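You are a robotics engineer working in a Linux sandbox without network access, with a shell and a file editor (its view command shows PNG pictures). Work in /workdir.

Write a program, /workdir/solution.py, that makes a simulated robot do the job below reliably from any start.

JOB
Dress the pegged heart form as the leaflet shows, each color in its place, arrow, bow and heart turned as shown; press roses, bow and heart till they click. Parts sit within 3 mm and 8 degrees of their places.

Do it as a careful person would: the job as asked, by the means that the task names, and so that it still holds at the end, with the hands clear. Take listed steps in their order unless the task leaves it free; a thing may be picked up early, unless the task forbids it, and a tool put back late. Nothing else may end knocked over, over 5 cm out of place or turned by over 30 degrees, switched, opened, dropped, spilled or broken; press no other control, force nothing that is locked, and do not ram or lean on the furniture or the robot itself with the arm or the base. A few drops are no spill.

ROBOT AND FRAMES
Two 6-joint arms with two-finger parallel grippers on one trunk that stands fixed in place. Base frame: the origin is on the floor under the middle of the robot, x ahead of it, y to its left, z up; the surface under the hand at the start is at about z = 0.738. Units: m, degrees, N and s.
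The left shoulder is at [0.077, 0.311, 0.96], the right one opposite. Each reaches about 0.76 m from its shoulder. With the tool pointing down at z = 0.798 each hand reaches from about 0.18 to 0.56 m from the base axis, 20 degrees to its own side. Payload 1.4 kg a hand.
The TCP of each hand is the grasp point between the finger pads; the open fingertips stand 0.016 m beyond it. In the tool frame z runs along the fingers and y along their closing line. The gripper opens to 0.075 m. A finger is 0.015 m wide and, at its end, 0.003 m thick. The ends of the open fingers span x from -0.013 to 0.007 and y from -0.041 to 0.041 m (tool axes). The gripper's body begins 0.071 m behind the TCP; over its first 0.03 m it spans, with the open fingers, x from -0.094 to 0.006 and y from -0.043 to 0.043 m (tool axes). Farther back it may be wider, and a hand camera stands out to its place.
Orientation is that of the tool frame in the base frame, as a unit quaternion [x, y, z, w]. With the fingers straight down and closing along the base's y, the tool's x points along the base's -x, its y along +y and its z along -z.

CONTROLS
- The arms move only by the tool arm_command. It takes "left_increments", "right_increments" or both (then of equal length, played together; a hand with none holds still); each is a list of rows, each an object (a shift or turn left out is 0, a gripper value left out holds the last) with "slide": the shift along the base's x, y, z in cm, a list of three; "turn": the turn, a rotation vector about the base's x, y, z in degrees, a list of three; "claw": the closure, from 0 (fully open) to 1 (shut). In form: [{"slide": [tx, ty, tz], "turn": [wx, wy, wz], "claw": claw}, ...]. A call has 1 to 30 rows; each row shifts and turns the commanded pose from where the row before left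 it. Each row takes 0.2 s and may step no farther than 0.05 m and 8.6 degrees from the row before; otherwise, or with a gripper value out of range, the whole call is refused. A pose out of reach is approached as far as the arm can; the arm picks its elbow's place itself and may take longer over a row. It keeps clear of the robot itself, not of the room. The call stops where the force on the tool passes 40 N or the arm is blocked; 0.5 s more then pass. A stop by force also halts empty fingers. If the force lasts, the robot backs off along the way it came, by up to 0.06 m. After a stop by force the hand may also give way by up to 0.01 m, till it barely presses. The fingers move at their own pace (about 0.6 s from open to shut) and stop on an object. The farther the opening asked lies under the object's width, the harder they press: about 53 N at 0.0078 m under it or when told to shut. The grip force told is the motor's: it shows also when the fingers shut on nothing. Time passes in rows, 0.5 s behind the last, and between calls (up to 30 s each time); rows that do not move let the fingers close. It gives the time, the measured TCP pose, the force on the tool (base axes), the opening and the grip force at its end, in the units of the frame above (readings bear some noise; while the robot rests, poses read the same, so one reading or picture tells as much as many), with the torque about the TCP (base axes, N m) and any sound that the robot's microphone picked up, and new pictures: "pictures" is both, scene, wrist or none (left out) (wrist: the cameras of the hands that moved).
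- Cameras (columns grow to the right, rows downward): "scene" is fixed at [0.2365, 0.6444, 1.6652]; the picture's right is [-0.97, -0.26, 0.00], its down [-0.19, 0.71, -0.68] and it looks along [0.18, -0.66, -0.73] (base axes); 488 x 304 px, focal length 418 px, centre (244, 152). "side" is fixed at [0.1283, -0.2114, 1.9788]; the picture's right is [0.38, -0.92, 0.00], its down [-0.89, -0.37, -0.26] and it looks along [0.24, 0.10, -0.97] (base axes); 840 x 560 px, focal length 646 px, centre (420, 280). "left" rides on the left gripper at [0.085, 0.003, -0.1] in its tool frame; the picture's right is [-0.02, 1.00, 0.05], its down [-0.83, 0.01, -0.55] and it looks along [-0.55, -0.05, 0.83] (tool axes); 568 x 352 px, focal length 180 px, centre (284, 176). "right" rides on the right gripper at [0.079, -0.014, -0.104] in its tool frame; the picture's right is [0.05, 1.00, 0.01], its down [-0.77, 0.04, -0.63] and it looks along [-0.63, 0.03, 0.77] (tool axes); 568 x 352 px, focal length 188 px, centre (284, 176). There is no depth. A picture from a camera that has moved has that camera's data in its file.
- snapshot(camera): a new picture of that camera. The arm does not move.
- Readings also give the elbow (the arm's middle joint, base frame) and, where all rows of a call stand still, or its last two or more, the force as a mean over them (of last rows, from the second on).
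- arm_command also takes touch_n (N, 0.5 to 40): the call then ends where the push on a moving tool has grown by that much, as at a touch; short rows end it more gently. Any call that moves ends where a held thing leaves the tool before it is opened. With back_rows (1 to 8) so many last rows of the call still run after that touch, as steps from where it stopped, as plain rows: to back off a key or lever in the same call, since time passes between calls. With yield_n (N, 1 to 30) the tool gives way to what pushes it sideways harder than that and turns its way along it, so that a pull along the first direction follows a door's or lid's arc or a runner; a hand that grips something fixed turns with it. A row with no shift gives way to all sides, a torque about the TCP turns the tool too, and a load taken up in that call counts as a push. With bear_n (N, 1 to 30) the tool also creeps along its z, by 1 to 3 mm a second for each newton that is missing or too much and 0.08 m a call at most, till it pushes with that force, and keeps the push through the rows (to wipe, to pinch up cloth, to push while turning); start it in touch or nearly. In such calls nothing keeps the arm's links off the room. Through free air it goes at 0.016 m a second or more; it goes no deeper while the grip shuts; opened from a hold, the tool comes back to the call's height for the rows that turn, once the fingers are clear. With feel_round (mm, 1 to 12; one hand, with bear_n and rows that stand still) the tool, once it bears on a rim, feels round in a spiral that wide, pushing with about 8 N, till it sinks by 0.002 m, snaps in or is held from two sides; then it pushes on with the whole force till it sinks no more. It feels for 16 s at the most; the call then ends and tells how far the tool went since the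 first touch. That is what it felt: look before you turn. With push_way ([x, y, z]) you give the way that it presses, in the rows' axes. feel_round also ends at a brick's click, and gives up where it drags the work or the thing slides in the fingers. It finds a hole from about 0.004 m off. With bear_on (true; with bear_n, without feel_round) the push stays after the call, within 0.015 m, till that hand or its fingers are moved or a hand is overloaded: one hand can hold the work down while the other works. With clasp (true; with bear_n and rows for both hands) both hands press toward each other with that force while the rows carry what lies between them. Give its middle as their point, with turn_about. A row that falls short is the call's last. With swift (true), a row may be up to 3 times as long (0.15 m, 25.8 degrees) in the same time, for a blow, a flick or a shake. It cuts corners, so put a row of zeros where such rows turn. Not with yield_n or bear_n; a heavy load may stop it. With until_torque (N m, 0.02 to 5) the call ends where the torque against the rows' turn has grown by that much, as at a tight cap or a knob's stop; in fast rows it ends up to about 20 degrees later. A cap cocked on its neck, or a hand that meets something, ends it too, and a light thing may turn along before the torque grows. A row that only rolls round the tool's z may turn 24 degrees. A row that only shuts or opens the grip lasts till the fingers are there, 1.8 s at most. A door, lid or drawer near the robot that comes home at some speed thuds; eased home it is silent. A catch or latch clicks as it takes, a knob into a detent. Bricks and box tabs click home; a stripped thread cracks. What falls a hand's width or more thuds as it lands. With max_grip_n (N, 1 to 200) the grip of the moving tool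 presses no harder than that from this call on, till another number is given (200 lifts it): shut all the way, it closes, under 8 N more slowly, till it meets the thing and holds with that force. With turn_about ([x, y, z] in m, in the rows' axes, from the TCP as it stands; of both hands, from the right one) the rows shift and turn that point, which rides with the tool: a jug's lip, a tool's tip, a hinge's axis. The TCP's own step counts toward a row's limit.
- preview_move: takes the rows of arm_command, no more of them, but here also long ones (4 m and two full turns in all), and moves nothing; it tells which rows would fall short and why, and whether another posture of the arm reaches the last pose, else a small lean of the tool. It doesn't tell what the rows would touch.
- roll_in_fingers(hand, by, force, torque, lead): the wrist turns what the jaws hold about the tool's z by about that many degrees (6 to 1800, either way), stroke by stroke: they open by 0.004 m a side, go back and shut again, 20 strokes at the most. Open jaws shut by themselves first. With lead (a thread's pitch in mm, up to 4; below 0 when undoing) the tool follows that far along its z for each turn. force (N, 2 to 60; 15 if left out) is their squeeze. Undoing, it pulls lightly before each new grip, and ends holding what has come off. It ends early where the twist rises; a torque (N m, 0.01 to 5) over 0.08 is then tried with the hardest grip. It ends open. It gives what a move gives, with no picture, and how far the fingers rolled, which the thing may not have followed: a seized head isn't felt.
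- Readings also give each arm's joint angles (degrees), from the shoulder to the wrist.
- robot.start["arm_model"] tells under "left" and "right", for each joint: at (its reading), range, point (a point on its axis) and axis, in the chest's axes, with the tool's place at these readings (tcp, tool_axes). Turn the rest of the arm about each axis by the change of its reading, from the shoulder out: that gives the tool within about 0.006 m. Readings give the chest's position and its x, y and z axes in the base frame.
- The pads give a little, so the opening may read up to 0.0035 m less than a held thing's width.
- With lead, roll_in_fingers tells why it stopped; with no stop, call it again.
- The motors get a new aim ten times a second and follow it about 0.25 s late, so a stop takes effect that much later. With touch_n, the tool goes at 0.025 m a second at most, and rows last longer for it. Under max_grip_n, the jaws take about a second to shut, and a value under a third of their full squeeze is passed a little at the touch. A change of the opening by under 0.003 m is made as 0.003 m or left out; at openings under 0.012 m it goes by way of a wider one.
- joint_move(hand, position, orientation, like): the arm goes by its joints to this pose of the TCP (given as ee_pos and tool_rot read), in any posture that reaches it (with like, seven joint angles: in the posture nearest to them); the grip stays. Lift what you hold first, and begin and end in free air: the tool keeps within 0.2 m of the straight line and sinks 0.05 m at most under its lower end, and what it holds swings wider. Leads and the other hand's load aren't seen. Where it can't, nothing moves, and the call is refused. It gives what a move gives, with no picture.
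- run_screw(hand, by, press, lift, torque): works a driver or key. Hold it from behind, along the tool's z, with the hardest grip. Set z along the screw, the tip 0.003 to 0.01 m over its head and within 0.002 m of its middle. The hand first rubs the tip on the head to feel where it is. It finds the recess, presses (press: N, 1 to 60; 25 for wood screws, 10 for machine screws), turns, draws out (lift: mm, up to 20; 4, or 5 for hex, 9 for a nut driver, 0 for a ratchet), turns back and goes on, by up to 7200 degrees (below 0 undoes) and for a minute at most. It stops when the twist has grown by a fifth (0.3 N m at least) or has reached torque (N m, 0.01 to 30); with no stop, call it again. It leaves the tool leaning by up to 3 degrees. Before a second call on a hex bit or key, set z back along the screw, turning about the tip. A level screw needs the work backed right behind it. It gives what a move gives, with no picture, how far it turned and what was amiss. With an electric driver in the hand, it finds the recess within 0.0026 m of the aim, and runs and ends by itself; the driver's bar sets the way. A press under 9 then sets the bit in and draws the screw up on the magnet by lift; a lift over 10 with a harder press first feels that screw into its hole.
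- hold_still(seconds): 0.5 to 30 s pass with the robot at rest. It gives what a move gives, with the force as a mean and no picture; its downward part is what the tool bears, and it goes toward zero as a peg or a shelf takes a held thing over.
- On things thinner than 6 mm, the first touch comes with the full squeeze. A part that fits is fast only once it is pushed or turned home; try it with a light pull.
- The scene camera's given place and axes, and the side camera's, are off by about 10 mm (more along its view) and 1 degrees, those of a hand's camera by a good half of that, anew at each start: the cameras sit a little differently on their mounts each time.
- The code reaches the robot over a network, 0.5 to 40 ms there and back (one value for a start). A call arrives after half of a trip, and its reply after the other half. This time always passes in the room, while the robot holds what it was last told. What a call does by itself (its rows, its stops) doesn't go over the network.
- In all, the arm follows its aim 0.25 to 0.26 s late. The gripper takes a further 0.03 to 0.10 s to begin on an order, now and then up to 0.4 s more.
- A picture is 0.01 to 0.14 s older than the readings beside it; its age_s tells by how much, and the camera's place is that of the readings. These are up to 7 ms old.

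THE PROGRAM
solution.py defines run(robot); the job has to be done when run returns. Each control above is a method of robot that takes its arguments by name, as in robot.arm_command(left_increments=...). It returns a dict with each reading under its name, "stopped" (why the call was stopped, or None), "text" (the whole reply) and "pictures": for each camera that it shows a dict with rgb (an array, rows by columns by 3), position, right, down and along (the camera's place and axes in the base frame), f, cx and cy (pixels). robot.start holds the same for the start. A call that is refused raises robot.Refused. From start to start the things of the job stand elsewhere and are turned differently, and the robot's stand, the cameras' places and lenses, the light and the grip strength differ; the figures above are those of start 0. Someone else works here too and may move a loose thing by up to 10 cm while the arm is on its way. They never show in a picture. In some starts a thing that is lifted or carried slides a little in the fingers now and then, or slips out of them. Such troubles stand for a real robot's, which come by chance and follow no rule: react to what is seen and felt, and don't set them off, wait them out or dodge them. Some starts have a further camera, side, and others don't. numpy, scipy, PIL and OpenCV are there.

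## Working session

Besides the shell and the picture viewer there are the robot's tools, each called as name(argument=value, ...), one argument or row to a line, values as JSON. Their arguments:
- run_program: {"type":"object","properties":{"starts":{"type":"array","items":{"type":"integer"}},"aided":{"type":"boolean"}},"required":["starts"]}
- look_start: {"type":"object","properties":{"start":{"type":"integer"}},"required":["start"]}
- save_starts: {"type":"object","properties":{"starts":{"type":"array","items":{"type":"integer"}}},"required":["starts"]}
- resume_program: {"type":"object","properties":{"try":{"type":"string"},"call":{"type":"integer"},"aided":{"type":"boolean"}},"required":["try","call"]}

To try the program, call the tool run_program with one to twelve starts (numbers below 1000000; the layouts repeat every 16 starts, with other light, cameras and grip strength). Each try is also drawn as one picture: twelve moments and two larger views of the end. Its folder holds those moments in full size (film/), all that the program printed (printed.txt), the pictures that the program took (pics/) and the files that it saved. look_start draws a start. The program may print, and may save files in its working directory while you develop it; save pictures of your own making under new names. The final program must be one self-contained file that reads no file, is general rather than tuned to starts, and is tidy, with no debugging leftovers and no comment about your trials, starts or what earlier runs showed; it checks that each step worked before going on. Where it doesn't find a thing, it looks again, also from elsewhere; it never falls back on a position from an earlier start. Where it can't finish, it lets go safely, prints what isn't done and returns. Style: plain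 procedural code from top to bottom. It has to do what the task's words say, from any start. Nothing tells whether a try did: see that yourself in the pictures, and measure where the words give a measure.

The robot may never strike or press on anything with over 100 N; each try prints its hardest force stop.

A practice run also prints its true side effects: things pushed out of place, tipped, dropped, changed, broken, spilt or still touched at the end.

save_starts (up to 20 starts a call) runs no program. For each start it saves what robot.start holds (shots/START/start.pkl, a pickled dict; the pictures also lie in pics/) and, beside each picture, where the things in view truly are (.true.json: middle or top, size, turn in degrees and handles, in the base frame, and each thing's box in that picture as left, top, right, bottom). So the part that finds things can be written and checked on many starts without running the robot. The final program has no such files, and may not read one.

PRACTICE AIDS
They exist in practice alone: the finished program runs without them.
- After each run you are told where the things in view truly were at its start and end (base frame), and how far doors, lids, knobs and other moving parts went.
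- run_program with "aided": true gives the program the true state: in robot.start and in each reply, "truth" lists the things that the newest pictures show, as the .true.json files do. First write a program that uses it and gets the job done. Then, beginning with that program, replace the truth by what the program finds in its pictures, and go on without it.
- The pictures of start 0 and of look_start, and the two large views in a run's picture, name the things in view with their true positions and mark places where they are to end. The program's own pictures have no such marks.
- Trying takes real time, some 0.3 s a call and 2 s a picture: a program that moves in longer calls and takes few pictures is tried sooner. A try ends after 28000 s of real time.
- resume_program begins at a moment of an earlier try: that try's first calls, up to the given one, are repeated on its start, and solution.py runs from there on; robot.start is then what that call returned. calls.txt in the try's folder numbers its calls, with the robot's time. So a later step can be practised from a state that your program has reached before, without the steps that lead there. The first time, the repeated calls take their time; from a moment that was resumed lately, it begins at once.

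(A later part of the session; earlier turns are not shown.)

View /workdir/v/m.png

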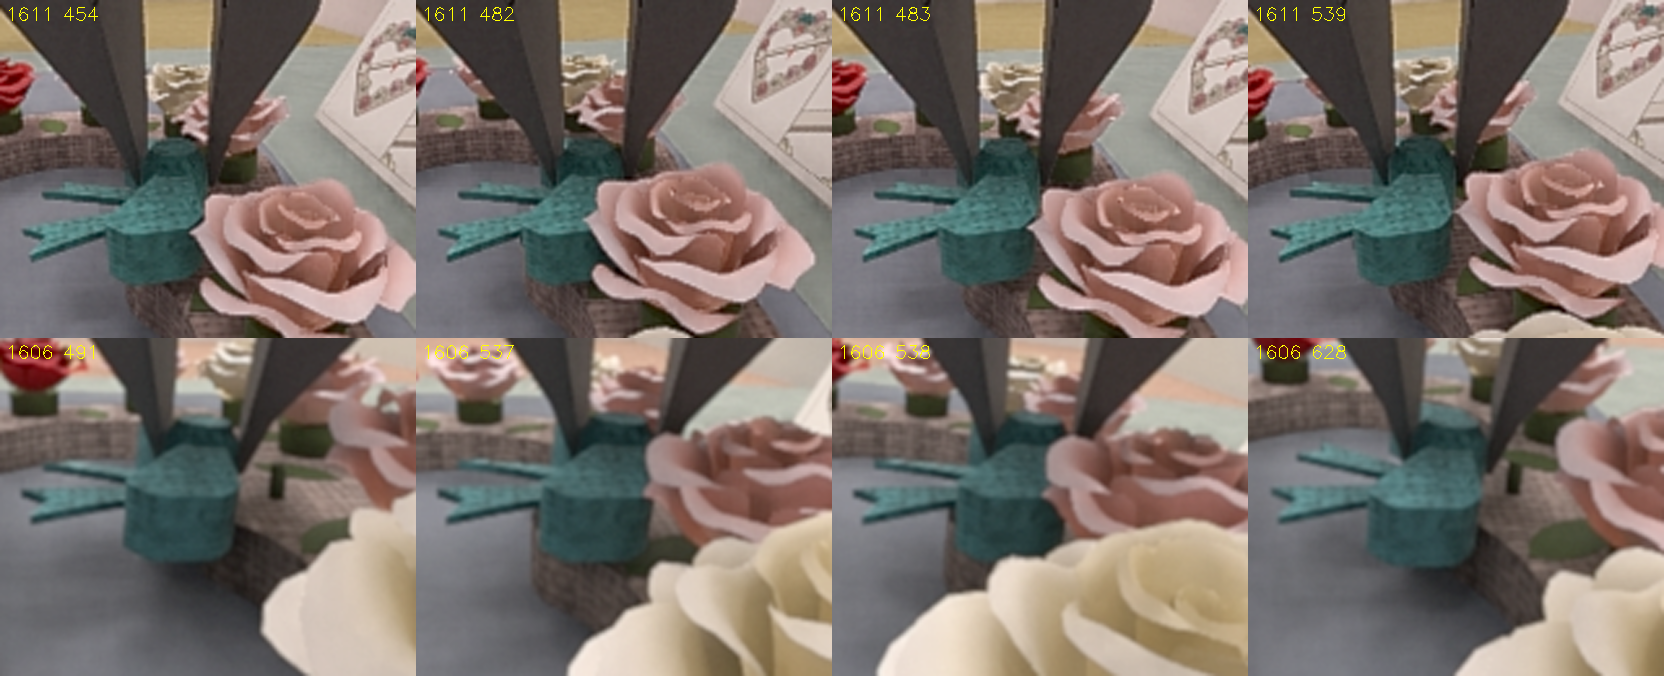

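```bash
cd /workdir && ls && wc -l src/* && cat src/70_handle*
```

```text
W.py
__pycache__
a1.py
bowv.pkl
build.py
c1.py
c2.py
c3.py
c4.py
c5.py
calls.py
col.pkl
dabs.pkl
dev.py
e1.py
e2.py
e20.py
e3.py
e30.py
e31.py
e32.py
e4.py
e5.py
e6.py
e7.py
e8.py
e9.py
e_res.py
ed.py
eps.pkl
f0.py
f1.py
f2.py
f3.py
f4.py
fake.py
formavg.npy
fviews.pkl
g0.py
g1.py
g2.py
gcams.pkl
gfit.pkl
k0.py
kin.py
last.sh
leaf.py
leaf2.py
leaf3.py
lg.sh
lib.py
m.py
mont.py
o0.pkl
o1
o1.pkl
o1.txt
o2
o2.txt
p1.py
p2.py
p3.py
pics
plot.py
q1.py
q10.py
q11.py
q12.py
q13.py
q14.py
q15.py
q16.py
q17.py
q18.py
q19.py
q2.py
q20.py
q21.py
q22.py
q23.py
q24.py
q25.py
q3.py
q30.py
q31.py
q32.py
q33.py
q34.py
q35.py
q36.py
q4.py
q40.py
q41.py
q42.py
q43.py
q44.py
q45.py
q46.py
q47.py
q48.py
q49.py
q5.py
q50.py
q51.py
q52.py
q53.py
q54.py
q55.py
q56.py
q57.py
q58.py
q59.py
q6.py
q60.py
q61.py
q62.py
q63.py
q64.py
q65.py
q66.py
q67.py
q68.py
q69.py
q7.py
q70.py
q71.py
q72.py
q73.py
q74.py
q8.py
q9.py
res.sh
rp.py
runs
shots
sights
sm.py
solution.py
src
src_v2
src_v3
src_v4
src_v5
src_v6
start0
strain.pkl
t1.py
tr.py
tt.py
v
vis.py
worlds
wviews.pkl
   110 src/10_base.py
    88 src/15_shapes.py
   229 src/20_arm.py
   152 src/25_space.py
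   212 src/30_vision.py
   139 src/40_calib.py
   109 src/45_survey.py
   132 src/50_parts.py
   270 src/55_find.py
   250 src/60_plan.py
   267 src/70_handle.py
   137 src/80_job.py
  2095 total

# ---------------------------------------------------------------- handling

# By how many degrees a part is likely to pitch and yaw between the fingers.
PLAY = {"rose": (0.5, 0.01), "heart": (0.7, 6), "bow": (0.7, 6), "arrow": (0.7, 3)}


def is_clear(kind, agreement, share):
    """Whether colours and outline fit as well as they do on a part that stands level."""
    return agreement + share > 0.55 and (agreement + 2 * share > 1.5 if kind == "rose" else share > 0.33)


def sight_part(world, view, part, reach, wary):
    """Measures a lying part afresh. Tells whether it still lies there; if wary, only where that is plain to see."""
    view, spread = unhidden(world, view, part), np.r_[reach / 2, reach / 2, 2.5 * MM, LYING[part["kind"]][3:5], 5 * DEG]
    rough, agreement, area = fit_colours(world, part["name"], part["pose"], [view], reach, np.diag(spread[:3]))
    pose, share = best_fit(fit_part(world, part["kind"], start, [view], spread, (4, 2.5, 1.5), frame(start[:3, 3]))
                           for start in (part["pose"], rough))
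    note("sight", show(between(part["pose"], rough))[:3], agreement, show(between(part["pose"], pose))[[0, 1, 2, 5]], share)  #D
    shot(world, view, [(part["kind"], pose)], "sight")  #D
    if area == 0:    # it is hidden from the camera
        return not wary
    level = lean(pose) < 15 * DEG
    moved = norm(between(part["pose"], pose)[:2]) > reach
    doubtful = wary and level and (moved or not is_clear(part["kind"], agreement, share))
    misshapen = level and lacks_socket(world, [view], rough) if part["kind"] == "rose" else share < 0.5
    if doubtful or misshapen or agreement + share < 0.55:
        return False
    part["pose"] = pose if share > 0.3 and level else rough
    return True


def vanished(world, view):
    """The loose parts in whose places the picture shows bare ground."""
    masks = [cover(view, [carry(part["pose"], corners) for _, corners in pieces_of(world, part["kind"])]) * view["free"]
             for part in loose_parts(world)]
    return [part for part, mask in zip(loose_parts(world), masks)
            if best_views([view], middle_of(world, part["name"], part["pose"]), 1)
            and (material(view, "ground") * mask).sum() > 0.8 * mask.sum() + 30]


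def check_grip(world, arm, fresh=False):
    """Measures how the part sits in the fingers, when it is freshly gripped or has slid.

    Gives the picture, and whether the part was seen well in it."""
    view, part = look(arm), arm["load"]
    if arm["width"] < 8 * MM:
        raise RuntimeError("the " + part["name"] + " has left the fingers")
    upward, seen = arm["pose"][2, :3], in_hand(view)
    ahead = unit(np.cross([0, 1, 0], upward))
    pivot = frame([0, 0, 0], np.array([ahead, np.cross(upward, ahead), upward]).T)
    spread = np.array([3 * MM, 3 * MM, 2 * MM, 0.01 * DEG, *np.multiply(PLAY[part["kind"]], DEG)])
    local = dict(world, form=inv(arm["pose"]) @ world["form"])
    rough, agreement, _ = fit_colours(local, part["name"], arm["grip"], [seen], 0.012, (pivot[:3, :3] * spread[:3]).T)
    grip, share = best_fit(fit_part(world, part["kind"], start, [seen], spread, (4, 2.5, 1.5), pivot)
                           for start in (arm["grip"], rough))
    before, after = (project(seen, ends_of(world, part, each)) for each in (arm["grip"], grip))
    slide = norm(after - before, axis=1).max()
    note("grip", show(between(inv(pivot) @ arm["grip"], inv(pivot) @ rough))[:3], agreement, show(between(inv(pivot) @ arm["grip"], inv(pivot) @ grip)), share, "slide", slide, arm["width"], true_tilt(world, part))  #D
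    if fresh or slide > (3.5 if part["kind"] == "bow" else 1.5):
        arm["grip"], part["pose"] = grip, arm["pose"] @ grip
    return view, is_clear(part["kind"], agreement, share)


def lift(world, arm):
    """Lifts the held part, after drawing it out from under whatever overhangs it."""
    tool, part, blocks = arm["pose"], arm["load"], obstacles(world, arm)
    balls = np.vstack([hand_balls(tool, arm["width"]), part_balls(part["kind"], part["pose"], world["scale"])])
    enough = np.minimum(gaps_to(blocks, balls) - 1 * MM, 4 * MM)

    def crowding(step):
        ways = [step / 2] + [step + (withdrawn(tool, height) - tool)[:3, 3] for height in np.linspace(0, 0.04, 6)]
        gaps = np.min([gaps_to(blocks, balls + np.r_[way, 0]) for way in ways], 0)
        return (enough - gaps).clip(0).sum() + 0.1 * norm(step)
    step = min(np.vstack([np.zeros(3), turned((0.015, 0.003), (0.03, 0.003))[::2]]), key=crowding)
    if step.any():
        note("drawn out", step / MM)  #D
        glide(arm, frame(step) @ tool, 0.007, rest=0)
    glide(arm, frame(step) @ withdrawn(tool, 0.04), rest=0)


def pick(world, move):
    """Picks a part up. Tells whether it lay as expected; if not, it has been looked for again."""
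    arm, part = move["arm"], move["part"]
    park(world, other_arm(world, arm))
    tool, lever = part["pose"] @ move["hold"], LEVERS[part["kind"]] / 3
    arm["plan"] = tool
    travel(world, arm, withdrawn(tool, 0.05), best_opening(world, arm, part, tool, move["width"]), 2, picture=True)
    for height, reach in ((0.025, 0.016), (0, 0.008), (None, 0.006)):
        view, wary = look(arm), reach > 0.01 and world["doubts"] < 2
        gone = vanished(world, view) if sight_part(world, view, part, reach, wary) else [part]
        if gone and world["doubts"] < 4:    # what the search finds in the same place time and again is there
            world["doubts"] += 1
            note("GONE", [each["name"] for each in gone])  #D
            look_again(world, gone, view)
            return False
        tool = part["pose"] @ move["hold"]
        if height is not None:
            glide(arm, withdrawn(tool, height), 0.007, rest=2, picture=True)
    note("down", show(between(tool, arm["pose"])))  #D
    world["doubts"] = 0
    steer(arm, np.eye(4), tool, lever, (3 if part["kind"] == "rose" else 1.6) * MM)
    if norm(between(tool, arm["pose"])[:3]) > 8 * MM:
        raise RuntimeError("the hand does not get to the " + part["name"])
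    stay(arm, 4, width=0, picture=True)
    if arm["width"] < 8 * MM or (lean(part["pose"]) < 15 * DEG and abs(arm["width"] + MM - move["width"]) > 7 * MM):
        note("width", arm["width"], move["width"])  #D
        raise RuntimeError("the fingers did not close on the " + part["name"])
    arm.update(load=part, grip=grip_on(part["kind"], arm["pose"], part["pose"]), origin=part["pose"], clicks=0)
    check_grip(world, arm, fresh=True)
    lift(world, arm)
    return True


def locate_place(world, view, place):
    """Where this picture shows a place on the form, which may have been pushed a little."""
    form, share = fit_work(world, view, world["form"], world["form"] @ place)
    for radius in (7 * MM, 14 * MM):
        if share < 0.6:
            starts = [frame(shift) @ world["form"] for shift in layers(circle(radius, count=8), 0)]
            form, share = best_fit([fit_work(world, view, start, start @ place) for start in starts] + [(form, share)])
    note("form", show(between(world["form"] @ place, form @ place)), share)  #D
    if share < 0.4:
        raise RuntimeError("the form is not where it was")
    move_form(world, form)
    return form @ place


def feel_for_peg(arm, drop):
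    """Lets the part down by the shoulder, then feels round till it sinks onto its peg."""
    point, shoulder = arm["load"]["pose"][:3, 3], np.eye(6)[1]
    start = np.where(shoulder, arm["joints"] + friction(arm, arm["joints"]), arm["aim"])
    end = start - shoulder * drop / motion_matrix(arm, arm["joints"], point)[2, 1]
    command(arm, np.linspace(start, end, 6), touching=True)
    note("lowered", ((arm["pose"] @ arm["grip"])[:3, 3] - point) / MM, drop, arm["force"])  #D
    point = (arm["pose"] @ arm["grip"])[:3, 3]  #D
    play(arm, [{}] * 3, bear_n=14, feel_round=10, push_way=[0, 0, -1])
    note("felt", ((arm["pose"] @ arm["grip"])[:3, 3] - point) / MM, arm["clicks"])  #D
    reset_aim(arm)


def press(arm, sunk=np.inf):
    """Pushes the held part straight down, and ever harder once it has sunk to a height. Tells whether it clicked."""
    joints, aim = arm["joints"], arm["aim"]
    give = motion_matrix(arm, joints, arm["load"]["pose"][:3, 3])[2] / STIFFNESS
    for force in (12, 19, 26, 32, 38):
        stopped = command(arm, [(arm["aim"] + joints - force * give) / 2] + [joints - force * give] * 3, touching=True)
        if stopped or arm["clicks"] or arm["load"]["pose"][2, 3] > sunk:
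            break
    note("pressed", force, arm["force"], (arm["load"]["pose"][2, 3] - sunk) / MM, arm["clicks"] > 0)  #D
    if not stopped:
        command(arm, np.linspace(arm["aim"], joints if arm["clicks"] else aim, 4)[1:], touching=True)
    return arm["clicks"] > 0


def dab(arm, spot):
    """Lifts the held part a little and sets it lightly down on a spot, by the shoulder and the wrist alone."""
    point, joints, shoulder = arm["load"]["pose"][:3, 3], arm["joints"], np.eye(6)[1]
    effect, drag = motion_matrix(arm, joints, point)[:3] * [0, 1, 0, 1, 1, 0], friction(arm, joints)
    change = np.linalg.lstsq(effect, spot - point, rcond=1e-6)[0]
    here = joints + (1 - shoulder) * np.clip(arm["aim"] - joints, -1.5 * drag, 1.5 * drag)
    lead, rise = (1 - shoulder) * drag * np.sign(change) * (np.abs(change) > 0.03 * DEG), shoulder * MM / effect[2, 1]
    over, on = here + change - shoulder * drag + 4 * rise, here + change + shoulder * drag
    depth = np.clip(7 * effect[2, 1] ** 2 / STIFFNESS[1] / MM, 4, 8)    # a folded arm is stiffer
    descent = [on + height * rise for height in np.linspace(1.5, -depth, 4)]
    return command(arm, [np.where(shoulder, over, here)] + [over + lead] * 3 + descent, touching=True)


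def dab_for_peg(arm, top, view, count):
    """Sets the held part down where the peg's top most likely is, again and again, till it sinks and is pressed home.

    The place is least sure along the camera's line of sight. Tells whether the part clicked."""
    flat, ahead = arm["load"]["kind"] != "rose", unit((top - view["camera"][:3, 3])[:2])
    grid = box(np.arange(-7, 7, 0.2), np.arange(-5, 5, 0.2), (0,))[:, :2]
    spots = top[:2] + (grid - [0.7, 0]) * MM @ [ahead, [-ahead[1], ahead[0]]]
    chances, heights = (1 + norm(grid / [1.7, 1.4 if flat else 1], axis=1) ** 2 / 8) ** -5, [top[2] - 1 * MM]
    for _ in range(count):
        level = np.median(heights)
        if dab(arm, np.r_[spots[chances.argmax()], level]) or arm["clicks"]:
            break
        point = arm["load"]["pose"][:3, 3]
        note("dab", (spots[chances.argmax()] - top[:2]) / MM, (point - top) / MM, arm["force"][2])  #D
        sunk = point[2] < level - 2.2 * MM and norm(point[:2] - top[:2]) < 8 * MM
        caught = np.abs(arm["aim"] - arm["joints"])[3:5].max() > 1.6 * DEG
        if (sunk or caught) and press(arm, level - 4.5 * MM):
            break
        heights.append(point[2])
        chances *= 1 - 0.9 * np.exp(-(norm(spots - point[:2], axis=1) / ((0.85 if flat else 1.3) * MM)) ** 2)
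    return arm["clicks"] > 0


def seat(world, move):
    """Puts the held part on its peg and presses it home."""
    arm, part, size = move["arm"], move["part"], world["scale"] * MM
    place, arm["plan"] = inv(world["form"]) @ move["goal"], move["goal"] @ inv(arm["grip"])
    travel(world, arm, withdrawn(arm["plan"], 0.045), rest=2, picture=True)
    view, clear = check_grip(world, arm)
    if not clear:
        raise RuntimeError("the " + part["name"] + " sits askew in the fingers")
    goal, arrow = locate_place(world, view, place), part["kind"] == "arrow"
    for attempt in range(7 if arrow else 4):
        glide(arm, raised(goal @ inv(arm["grip"]), 0.018), 0.007, picture=True)
        view = check_grip(world, arm, fresh=attempt == 2)[0]
        top = raised(locate_place(world, view, place), PEG_TOP * size)
        top[:2, 3] += world["chance"].normal(0, 0.7 * MM * (attempt > 1), 2)
        note("before", show(between(top, part["pose"])))  #D
        steer(arm, arm["grip"], top, LEVERS[part["kind"]], 0.5 * MM, 6 * MM)
        if arrow or not dab_for_peg(arm, top[:3, 3], view, 16 + 12 * attempt):
            feel_for_peg(arm, max(part["pose"][2, 3] - top[2, 3] + 6 * MM, 0))
        if arm["clicks"]:
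            return
        view = check_grip(world, arm)[0]
        goal = locate_place(world, view, place)
        note("LOWERED", attempt, show(between(goal, part["pose"])), arm["force"])  #D
        shot(world, view, [(part["kind"], part["pose"]), ("peg", goal)], "low")  #D
        misses = ends_of(world, part, part["pose"]) - ends_of(world, part, goal)
        if misses[:, 2].max() > (4.5 + 2 * attempt * arrow) * MM:
            # It rests on the peg's top, which tells how far from the camera it is.
            ray = unit(part["pose"][:3, 3] - view["camera"][:3, 3])
            part["pose"][:3, 3] += ray * np.clip(0.7 * (PEG_TOP * size - misses[:, 2].max()) / ray[2], -3 * MM, 3 * MM)
            arm["grip"] = inv(arm["pose"]) @ part["pose"]
        elif norm(misses[:, :2].mean(0)) < 3 * MM and (misses[:, 2].min() < 4.5 * MM if arrow else press(arm)):
            return
    raise RuntimeError("the " + part["name"] + " does not go home")


def let_go(world, arm):
    part, arm["load"] = arm["load"], None
    stay(arm, 3, width=best_opening(world, arm, part, arm["pose"], arm["width"]))
    glide(arm, withdrawn(arm["pose"], 0.05), picture=True)


def set_down(world, arm, goal, rest):
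    """Lets the held part go at a pose on the board or the table, and sees whether it comes to rest as expected."""
    part = arm["load"]
    tool = arm["plan"] = goal @ inv(arm["grip"])
    travel(world, arm, withdrawn(tool, 0.04), rest=2, picture=True)
    check_grip(world, arm)
    for step, short in ((0.005, 9 * MM), (0.003, 0), (0.002, 0)):
        gap = part_balls(part["kind"], part["pose"], world["scale"])[:, 2].min() - ground_height(world, tool[:3, 3])
        if gap > short + 2 * MM:
            glide(arm, frame([*tool[:2, 3], arm["pose"][2, 3] - gap + short], tool[:3, :3]), step, touching=True)
    note("set down", show(between(goal, part["pose"])), arm["force"])  #D
    let_go(world, arm)
    part["pose"] = rest
    if max(lean(rest), lean(arm["origin"])) > 15 * DEG or not sight_part(world, look(arm), part, 0.016, wary=True):
        look_again(world, [part])


def slide_form(world, arm, tool, shift):
    """Takes the form by its band and slides it over the board."""
    note("===== slide form", arm["name"], tool[:3, 3], shift / MM)  #D
    park(world, other_arm(world, arm))
    travel(world, arm, withdrawn(tool, 0.05), best_opening(world, arm, None, tool, 2 * HALF_BAND * MM), 2)
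    glide(arm, tool, 0.007, rest=2)
    steer(arm, np.eye(4), tool, 0.02, 2 * MM)
    stay(arm, 4, width=0)
    tool, goal = arm["pose"], frame(shift + 2 * MM * UP) @ arm["pose"]
    glide(arm, goal, 0.004, rest=2)
    steer(arm, np.eye(4), goal, 0.1, 2.5 * MM)
    move_form(world, arm["pose"] @ inv(tool) @ world["form"])
    let_go(world, arm)
    views = study(world, arm, world["form"][:3, 3], 0.04, 3)
    find_form_again(world, views)
    for view in views:
        locate_place(world, view, np.eye(4))
```

```bash
cd /workdir && cat src/80_job* && cat src/10_base* && cat src/20_arm*
```

```text
# ---------------------------------------------------------------- the job

def is_done(world, step):
    return any(part.get("step") == step for part in world["parts"])


def relay(world, move):
    note("===== relay", describe(move), move["goal"][:2, 3] * 100, lean(move["goal"]) / DEG)  #D
    if pick(world, move):
        set_down(world, move["arm"], move["goal"], move["rest"])


def make_way(world, parts, target):
    """Brings one of these parts to where it can be taken better, or else clears a neighbour away."""
    neighbours = [each for each in loose_parts(world) if each["name"] != parts[0]["name"]
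                  and norm(each["pose"][:3, 3] - parts[0]["pose"][:3, 3]) < 0.11]
    for part in parts + sorted(neighbours, key=lambda each: norm(each["pose"][:3, 3] - parts[0]["pose"][:3, 3])):
        if move := relay_move(world, part, target):
            return relay(world, move)
    raise RuntimeError("no way to take the " + parts[0]["name"])


def mount(world, move, step):
    """Seats the held part, lets it go and checks it. An arrow that is not down on its pegs stays a loose part."""
    part = move["part"]
    seat(world, move)
    part.update(step=step, place=place_of(world, step[1]))
    let_go(world, move["arm"])
    part["pose"], view = world["form"] @ part["place"], look(move["arm"])
    if is_astray(world, [view], part):
        if part["kind"] != "arrow":
            raise RuntimeError("the " + part["name"] + " is not seen in its place")
        part["pose"] = arrow_on_form(world, view, part, part["pose"])
        del part["step"], part["place"]


def work_on(world, step):
    """Does the next thing that a step of the leaflet needs."""
    name, target = step[0], world["form"] @ place_of(world, step[1])
    parts = [part for part in loose_parts(world) if part["name"] == name]
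    if not parts:
        raise RuntimeError("no " + name + " in sight")
    doubtful = [part for part in parts if lean(part["pose"]) > 15 * DEG and not part["seen close"]]
    move = min(filter(None, (direct_move(world, part, part["pose"], target) for part in parts)),
               key=lambda move: move["cost"], default=None)
    move and note("=====", describe(move))  #D
    if move is None and doubtful:
        look_again(world, doubtful[:1])
    elif move is None:
        make_way(world, parts, target)
    elif move["cost"] > 6 and (easier := relay_move(world, move["part"], target)) and easier["cost"] + 2 < move["cost"]:
        relay(world, easier)
    elif pick(world, move):
        mount(world, move, step)


def free_hands(world):
    """Puts down what a hand still holds, and lifts the hands clear."""
    for arm in world["arms"].values():
        part = arm["load"]
        if part and "place" not in part and arm["width"] > 8 * MM:
            glide(arm, raised(arm["pose"], 0.04))
            set_down(world, arm, arm["origin"], arm["origin"])
        if arm["load"] or arm["pose"][2, 3] < world["table"] + 0.09:
            let_go(world, arm)


def explore(world):
    """Measures the arms and finds form, board, leaflet and parts."""
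    views = get_bearings(world)
    map_room(world, views)
    find_parts(world, views)


def look_over(world):
    """Looks at the finished work from several sides."""
    middle = world["form"][:3, 3]
    views = study(world, nearest_arm(world, middle), middle, 0.05, 5)
    astray = [part for part in world["parts"] if is_astray(world, views, part)]
    forget(world, astray)
    if astray:
        raise RuntimeError("the " + astray[0]["name"] + " is not in its place")


def dress_form(world):
    """Always works on the first of the leaflet's steps that is not done, and takes stock after every mishap."""
    patience, shaken, slide = 110, False, form_slide(world)
    while patience > 0:
        patience -= 1
        try:
            if shaken:
                free_hands(world)
                take_stock(world)
                shaken = False
            save_world(world)  #D
            steps = [step for step in STEPS if not is_done(world, step)]
            if slide:
                slide_form(world, *slide)
            elif steps:
                work_on(world, steps[0])
            else:
                return look_over(world)
        except world["mishaps"] as mishap:
            print("Trying again:", mishap)
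            note("MISHAP", mishap)  #D
            patience, shaken = patience - 4, True
        slide = None
        for arm in world["arms"].values():
            arm["failures"] += [arm["plan"]] * (shaken and arm["plan"] is not None)
            arm["plan"] = None


def attempt(world, action, *arguments):
    """Tries an action up to three times. Tells whether it went through."""
    for _ in range(3):
        try:
            action(world, *arguments)
            return True
        except world["mishaps"] as mishap:
            print("Held up:", mishap)
    return False


def run(robot):
    robot = wrap_robot(robot)  #D
    world = dict(arms={name: new_arm(robot, name) for name in ("left", "right")}, furniture=[], parts=[],
                 form=frame([0, 0, TABLE_HEIGHT + 0.028]), table=TABLE_HEIGHT + 0.04, doubts=0,
                 chance=np.random.default_rng(1), mishaps=(RuntimeError, robot.Refused))
    if attempt(world, explore):
        attempt(world, dress_form)
        attempt(world, free_hands)
    for arm in world["arms"].values():
        attempt(world, park, arm)
    undone = [step[0] for step in STEPS if not is_done(world, step)]
    print("Not done: " + ", ".join(undone) if undone else "The form is dressed.")
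"""Dresses the pegged heart form with roses, arrow, bow and heart, as the leaflet shows.

Poses are 4 x 4 matrices in the base frame. Shapes are given in mm for a kit of nominal size;
the size of the kit at hand is measured.
"""
import itertools

import cv2
import numpy as np
from scipy.optimize import least_squares, linprog
from scipy.spatial.transform import Rotation

MM = 0.001
DEG = np.pi / 180
UP = np.array([0.0, 0.0, 1.0])
DOWN = np.diag([-1.0, 1.0, -1.0])
inv = np.linalg.inv
norm = np.linalg.norm


# ---------------------------------------------------------------- geometry

def spin(axis, angle):
    """Rotation matrix about the x (0), y (1) or z (2) axis."""
    c, s = np.cos(angle), np.sin(angle)
    if axis == 0:
        return np.array([[1, 0, 0], [0, c, -s], [0, s, c]])
    if axis == 1:
        return np.array([[c, 0, s], [0, 1, 0], [-s, 0, c]])
    return np.array([[c, -s, 0], [s, c, 0], [0, 0, 1]])


def frame(point, rotation=np.eye(3)):
    pose = np.eye(4)
    pose[:3, :3] = rotation
    pose[:3, 3] = point
    return pose


def rotation_of(vector):
    return cv2.Rodrigues(np.array(vector, float))[0]


def vector_of(rotation):
    return Rotation.from_matrix(rotation).as_rotvec()


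def twist(change):
    """Pose from a shift and a rotation vector."""
    return frame(change[:3], rotation_of(change[3:6]))


def nudged(pose, change):
    """The pose shifted along, and turned about its own origin round, the base axes."""
    return frame(pose[:3, 3] + change[:3], rotation_of(change[3:6]) @ pose[:3, :3])


def between(start, end):
    """The change that nudges one pose to another."""
    return np.r_[end[:3, 3] - start[:3, 3], vector_of(end[:3, :3] @ start[:3, :3].T)]


def raised(pose, height):
    return frame(pose[:3, 3] + height * UP, pose[:3, :3])


def carry(pose, points):
    return np.asarray(points) @ pose[:3, :3].T + pose[:3, 3]


def heading(pose):
    return np.arctan2(pose[1, 0], pose[0, 0])


def lean(pose):
    return np.arccos(np.clip(pose[2, 2], -1, 1))


def unit(vectors):
    return vectors / (norm(vectors, axis=-1, keepdims=True) + 1e-12)


def jacobian(function, x, step=1e-5):
    value = function(x)
    return value, np.array([(function(x + step * e) - value) / step for e in np.eye(len(x))]).T


def circle(radius, centre=(0, 0), count=24):
    angles = np.arange(count) * 2 * np.pi / count
    return np.c_[np.cos(angles), np.sin(angles)] * radius + centre


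def layers(outline, *heights):
    """Copies of a flat outline at the given heights."""
    return np.vstack([np.c_[outline, np.full(len(outline), float(z))] for z in heights])


def depth_in(outline, point):
    """How far a point lies inside an outline, seen from above."""
    return cv2.pointPolygonTest(outline, (float(point[0]), float(point[1])), True)


def box(xs, ys, zs):
    return np.array(list(itertools.product(xs, ys, zs)), float)


def turned(*profile):
    """Corners of a round body, from its radii and their heights."""
    return np.vstack([layers(circle(radius), height) for radius, height in profile])


# ---------------------------------------------------------------- arms

LINKS = np.array([[0, 0, 0], [20, 0, 0], [0, 0, 264], [245, 0, 60], [0, 0, -74], [0, 0, 0]]) * MM
AXES = (2, 1, 1, 1, 0, 2)
WRIST_TO_TCP = np.array([44, 0, 166.3]) * MM
LOWEST = np.array([-140, -88, -72, -178, -88, -118]) * DEG
HIGHEST = np.array([140, 118, 85, -2, 88, 118]) * DEG
FRICTION = np.array([0.35, 0.58, 1.1, 0.8, 0.6, 0.6]) * DEG        # by how much a joint trails its aim
BACKLASH = np.array([0.17, 0.09, 0.03, 0.05, 0.12, 0.07]) * DEG    # by how much a link trails its motor
FLEX = np.array([0, 0.06, 0.15, 0.3, 0.17, 0]) * DEG               # per N m of the arm's own weight
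STIFFNESS = np.array([80, 80, 80, 10, 10, 10])                     # N m for each radian off the aim
OPENING = 75 * MM
PLATE_FRONT = 0.16                                                 # of the plate on which the arms stand


def chain(arm, joints):
    """Tool pose, joint places and joint axes of the ideal arm."""
    point, rotation, places, axes = arm["base"], np.eye(3), [], []
    for link, axis, angle in zip(LINKS, AXES, joints):
        point = point + rotation @ link
        rotation = rotation @ spin(axis, angle)
        places.append(point)
        axes.append(rotation[:, axis])
    rotation = rotation @ DOWN
    return frame(point + rotation @ WRIST_TO_TCP, rotation), np.array(places), np.array(axes)


def stance_of(arm, pose):
    """A tool pose as the arm's swing, the wrist's reach and height, and its pitch, yaw and roll."""
    wrist = pose[:3, 3] - pose[:3, :3] @ WRIST_TO_TCP - arm["base"]
    swing = np.arctan2(wrist[1], wrist[0])
    m = spin(2, -swing) @ pose[:3, :3] @ DOWN
    pitch = np.arctan2(m[0, 2], m[2, 2])
    reach = np.hypot(wrist[0], wrist[1]) - LINKS[1, 0] - LINKS[4, 2] * np.sin(pitch)
    height = wrist[2] - LINKS[4, 2] * np.cos(pitch)
    return np.array([swing, reach, height, pitch, -np.arcsin(np.clip(m[1, 2], -1, 1)), np.arctan2(m[1, 0], m[1, 1])])


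def joints_of(stance):
    """Joint angles of a stance; out of reach, those of the arm stretched toward it."""
    swing, reach, height, pitch, yaw, roll = stance
    upper, fore = LINKS[2, 2], np.hypot(LINKS[3, 0], LINKS[3, 2])
    bend = np.arccos(np.clip((reach ** 2 + height ** 2 - upper ** 2 - fore ** 2) / (2 * upper * fore), -1, 1))
    shoulder = np.arctan2(reach, height) - np.arctan2(fore * np.sin(bend), upper + fore * np.cos(bend))
    elbow = bend - np.arctan2(LINKS[3, 0], LINKS[3, 2])
    return np.array([swing, shoulder, elbow, pitch - shoulder - elbow, yaw, roll])


def joint_room(joints):
    """How far the joint nearest to an end of its range is from it."""
    return min((joints - LOWEST).min(), (HIGHEST - joints).min())


def weight_torques(arm, joints):
    pose, places, axes = chain(arm, joints)
    middles = np.vstack([(places[1:4] + places[2:5]) / 2, places[4] + 0.055 * pose[:3, 2]])
    borne = np.array([1.3, 1.0, 0.45, 1.0]) * 9.8 * (np.arange(6)[:, None] <= np.array([1, 2, 3, 5]))
    lever = borne @ middles - borne.sum(1)[:, None] * places
    return axes[:, 1] * lever[:, 0] - axes[:, 0] * lever[:, 1]


def friction(arm, joints):
    """By how much the joints trail their aims; the shoulder does so the more, the more it bears."""
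    return FRICTION + np.eye(6)[1] * 0.085 * DEG * np.abs(weight_torques(arm, joints))


def joint_errors(arm, joints, slack, errors):
    return errors[:6] + (FLEX + np.r_[0, errors[9:13], 0]) * weight_torques(arm, joints) - BACKLASH * slack


def true_pose(arm, joints, slack=0.0, errors=None):
    """Where the tool truly is at these readings, by the arm's measured errors."""
    errors = arm["errors"] if errors is None else errors
    pose = chain(arm, joints + joint_errors(arm, joints, slack, errors))[0]
    pose[:3, 3] += errors[6:9]
    return pose


def readings_for(arm, pose):
    """The joint readings at which the tool truly has this pose."""
    joints = joints_of(stance_of(arm, frame(pose[:3, 3] - arm["errors"][6:9], pose[:3, :3])))
    return joints - joint_errors(arm, joints, 0.0, arm["errors"])


def motion_matrix(arm, joints, point):
    """Shift of a point that rides with the tool, and the tool's turn, for a turn of each joint."""
    _, places, axes = chain(arm, joints)
    return np.vstack([np.cross(axes, point - places).T, axes.T])


def take_readings(arm, reply):
    name = arm["name"]
    signs = [-1, 1, 1, 1, 1, 1] if name == "left" else [1, 1, 1, 1, -1, -1]
    joints = (np.delete(reply[name + "_joint angles"], 2) - [0, 0, 90, 90, 90, 0]) * DEG * signs
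    read = frame(reply[name + "_ee_pos"], Rotation.from_quat(reply[name + "_tool_rot"]).as_matrix())
    chest = frame(reply["chest position"], Rotation.from_matrix(np.transpose(reply["chest axes"])).as_matrix())
    read = frame(arm["chest"]) @ inv(chest) @ read
    pose = chain(arm, joints)[0]
    weights = np.repeat([5.0, 0.5], 3)
    system = np.vstack([weights[:, None] * motion_matrix(arm, joints, pose[:3, 3]), np.eye(6)])
    joints = joints + np.linalg.lstsq(system, np.r_[weights * between(pose, read), np.zeros(6)], rcond=None)[0]
    arm["slack"] = np.clip(arm["slack"] + (joints - arm.get("joints", joints)) / BACKLASH, -1, 1)
    arm.update(joints=joints, angles=list(reply[name + "_joint angles"]), width=reply[name + "_gripper_width"],
               force=np.array(reply[name + "_ft_force"]), pose=true_pose(arm, joints, arm["slack"]))
    if arm["load"]:
        arm["load"]["pose"] = arm["pose"] @ arm["grip"]
    arm["picture"] = reply.get("pictures", {}).get(name)
    arm["clicks"] += "snap" in reply["text"] or "click" in reply["text"]


def new_arm(robot, name):
    start = robot.start
    foot = start["arm_model"][name]["point"][0]
    arm = dict(robot=robot, name=name, side=1 if name == "left" else -1, errors=np.zeros(13), slack=np.zeros(6),
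               base=np.array(start["chest position"]) + [foot[0], foot[1], 0], chest=start["chest position"],
               clicks=0, load=None, plan=None, failures=[], balance=np.ones(3, np.float32))
    take_readings(arm, start)
    picture = arm["picture"]
    axes = Rotation.from_matrix(np.array([picture["right"], picture["down"], picture["along"]]).T).as_matrix()
    arm["mount"] = inv(chain(arm, arm["joints"])[0]) @ frame(picture["position"], axes)
    arm.update(aim=arm["joints"].copy(), field=np.arctan(picture["cy"] / picture["f"]))
    return arm


def rows_for(arm, aims):
    """Rows that take the commanded pose through these joint aims, each with the aim at its end."""
    rows, last = [], arm["aim"]
    for aim in aims:
        for count in itertools.count(2):
            stages = np.linspace(last, aim, count)
            steps = [between(chain(arm, a)[0], chain(arm, b)[0]) for a, b in zip(stages, stages[1:])]
            if all(norm(step[:3]) < 0.048 and norm(step[3:]) < 8.4 * DEG for step in steps):
                break
        rows += [(dict(slide=(step[:3] * 100).tolist(), turn=(step[3:] / DEG).tolist()), stage)
                 for step, stage in zip(steps, stages[1:])]
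        last = aim
    return rows


def play(arm, rows, **options):
    reply = arm["robot"].arm_command(**{arm["name"] + "_increments": rows}, **options)
    take_readings(arm, reply)
    return reply


def reset_aim(arm):
    """Sets the commanded pose to the present one, so that it is known exactly."""
    arm["aim"] = np.clip(arm["joints"], LOWEST + 0.3 * DEG, HIGHEST - 0.3 * DEG)
    pose = chain(arm, arm["aim"])[0]
    try:
        take_readings(arm, arm["robot"].joint_move(hand=arm["name"], position=pose[:3, 3].tolist(), like=arm["angles"],
                                                   orientation=Rotation.from_matrix(pose[:3, :3]).as_quat().tolist()))
    except arm["robot"].Refused:
        arm["aim"] = arm["joints"].copy()


def command(arm, aims, width=None, picture=False, touching=False):
    """Plays joint aims, a row apart. A stop of the robot is raised, or where a touch is meant, given back."""
    aims = [np.clip(aim, LOWEST + 0.3 * DEG, HIGHEST - 0.3 * DEG) for aim in aims]
    while aims:
        rows, aims = map(list, zip(*rows_for(arm, aims)))
        if width is not None:
            rows[0]["claw"] = float(np.clip(1 - width / OPENING, 0, 1))
        reply = play(arm, rows[:30], pictures="wrist" if picture and len(rows) <= 30 else "none")
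        arm["aim"], aims = aims[:30][-1], aims[30:]
        if reply["stopped"] or "out of reach" in reply["text"]:
            reset_aim(arm)
        if reply["stopped"] and touching:
            return reply["stopped"]
        if reply["stopped"]:
            raise RuntimeError(reply["stopped"])
    return None


def stay(arm, rows=1, **options):
    command(arm, [arm["aim"]] * rows, **options)


def follow(arm, path, rest=1, **options):
    """Goes through joint readings, aiming each joint ahead by what its friction holds back, and ends without strain."""
    aims, last, lead = [], arm["joints"], np.zeros(6)
    for joints in path:
        lead = np.where(np.abs(joints - last) > 0.05 * DEG, friction(arm, joints) * np.sign(joints - last), 0.8 * lead)
        aims.append(joints + lead)
        last = joints
    command(arm, aims + aims[-1:] * rest + [last], **options)


def glide(arm, goal, step=0.012, **options):
    """Takes the tool along a straight line."""
    start = arm["pose"]
    change = between(start, goal)
    count = int(max(norm(change[:3]) / step, norm(change[3:]) / (5 * DEG))) + 1
    follow(arm, [readings_for(arm, nudged(start, change * (i + 1) / count)) for i in range(count)], **options)


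def shift_joints(arm, change, **options):
    """Turns some joints a little, while friction holds the others."""
    aim = arm["aim"] + change
    command(arm, [aim + np.sign(change) * friction(arm, aim)] * 3 + [aim], **options)


def is_blocked(arm):
    """Whether the hand presses on something and stays well behind its aim."""
    return norm(arm["force"]) > 6 and norm(between(chain(arm, arm["joints"])[0], chain(arm, arm["aim"])[0])[:3]) > 0.015


def steer(arm, grip, goal, lever, tolerance, above=0.0):
    """Brings a frame that rides with the tool to a goal, by the shoulder and the wrist, whose joints move finely.

    The heading counts as at the end of the lever. Told to stay above the goal, it stops where the shoulder alone can
    let the frame down on it."""
    weights = np.array([1, 1, 1, 0, 0, lever])
    tolerances = np.r_[1, max(tolerance, above / 2), 1, [tolerance] * 3]
    for _ in range(8):
        if is_blocked(arm):
            note("BLOCKED", arm["force"])  #D
            command(arm, np.linspace(arm["aim"], arm["joints"], 3)[1:])
            break
        pose = arm["pose"] @ grip
        effect = weights[:, None] * motion_matrix(arm, arm["joints"], pose[:3, 3]) * [0, 1, 0, 1, 1, lever > 0]
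        change = np.linalg.lstsq(effect, weights * between(pose, goal), rcond=1e-6)[0]
        change[1] += above / effect[2, 1]
        misses = np.abs(change) * norm(effect, axis=0) / tolerances
        if misses.max() < 1:
            break
        shift_joints(arm, np.clip(0.8 * change * (misses > 0.7), -4 * DEG, 4 * DEG))
    note("steered", _, misses)  #D
```

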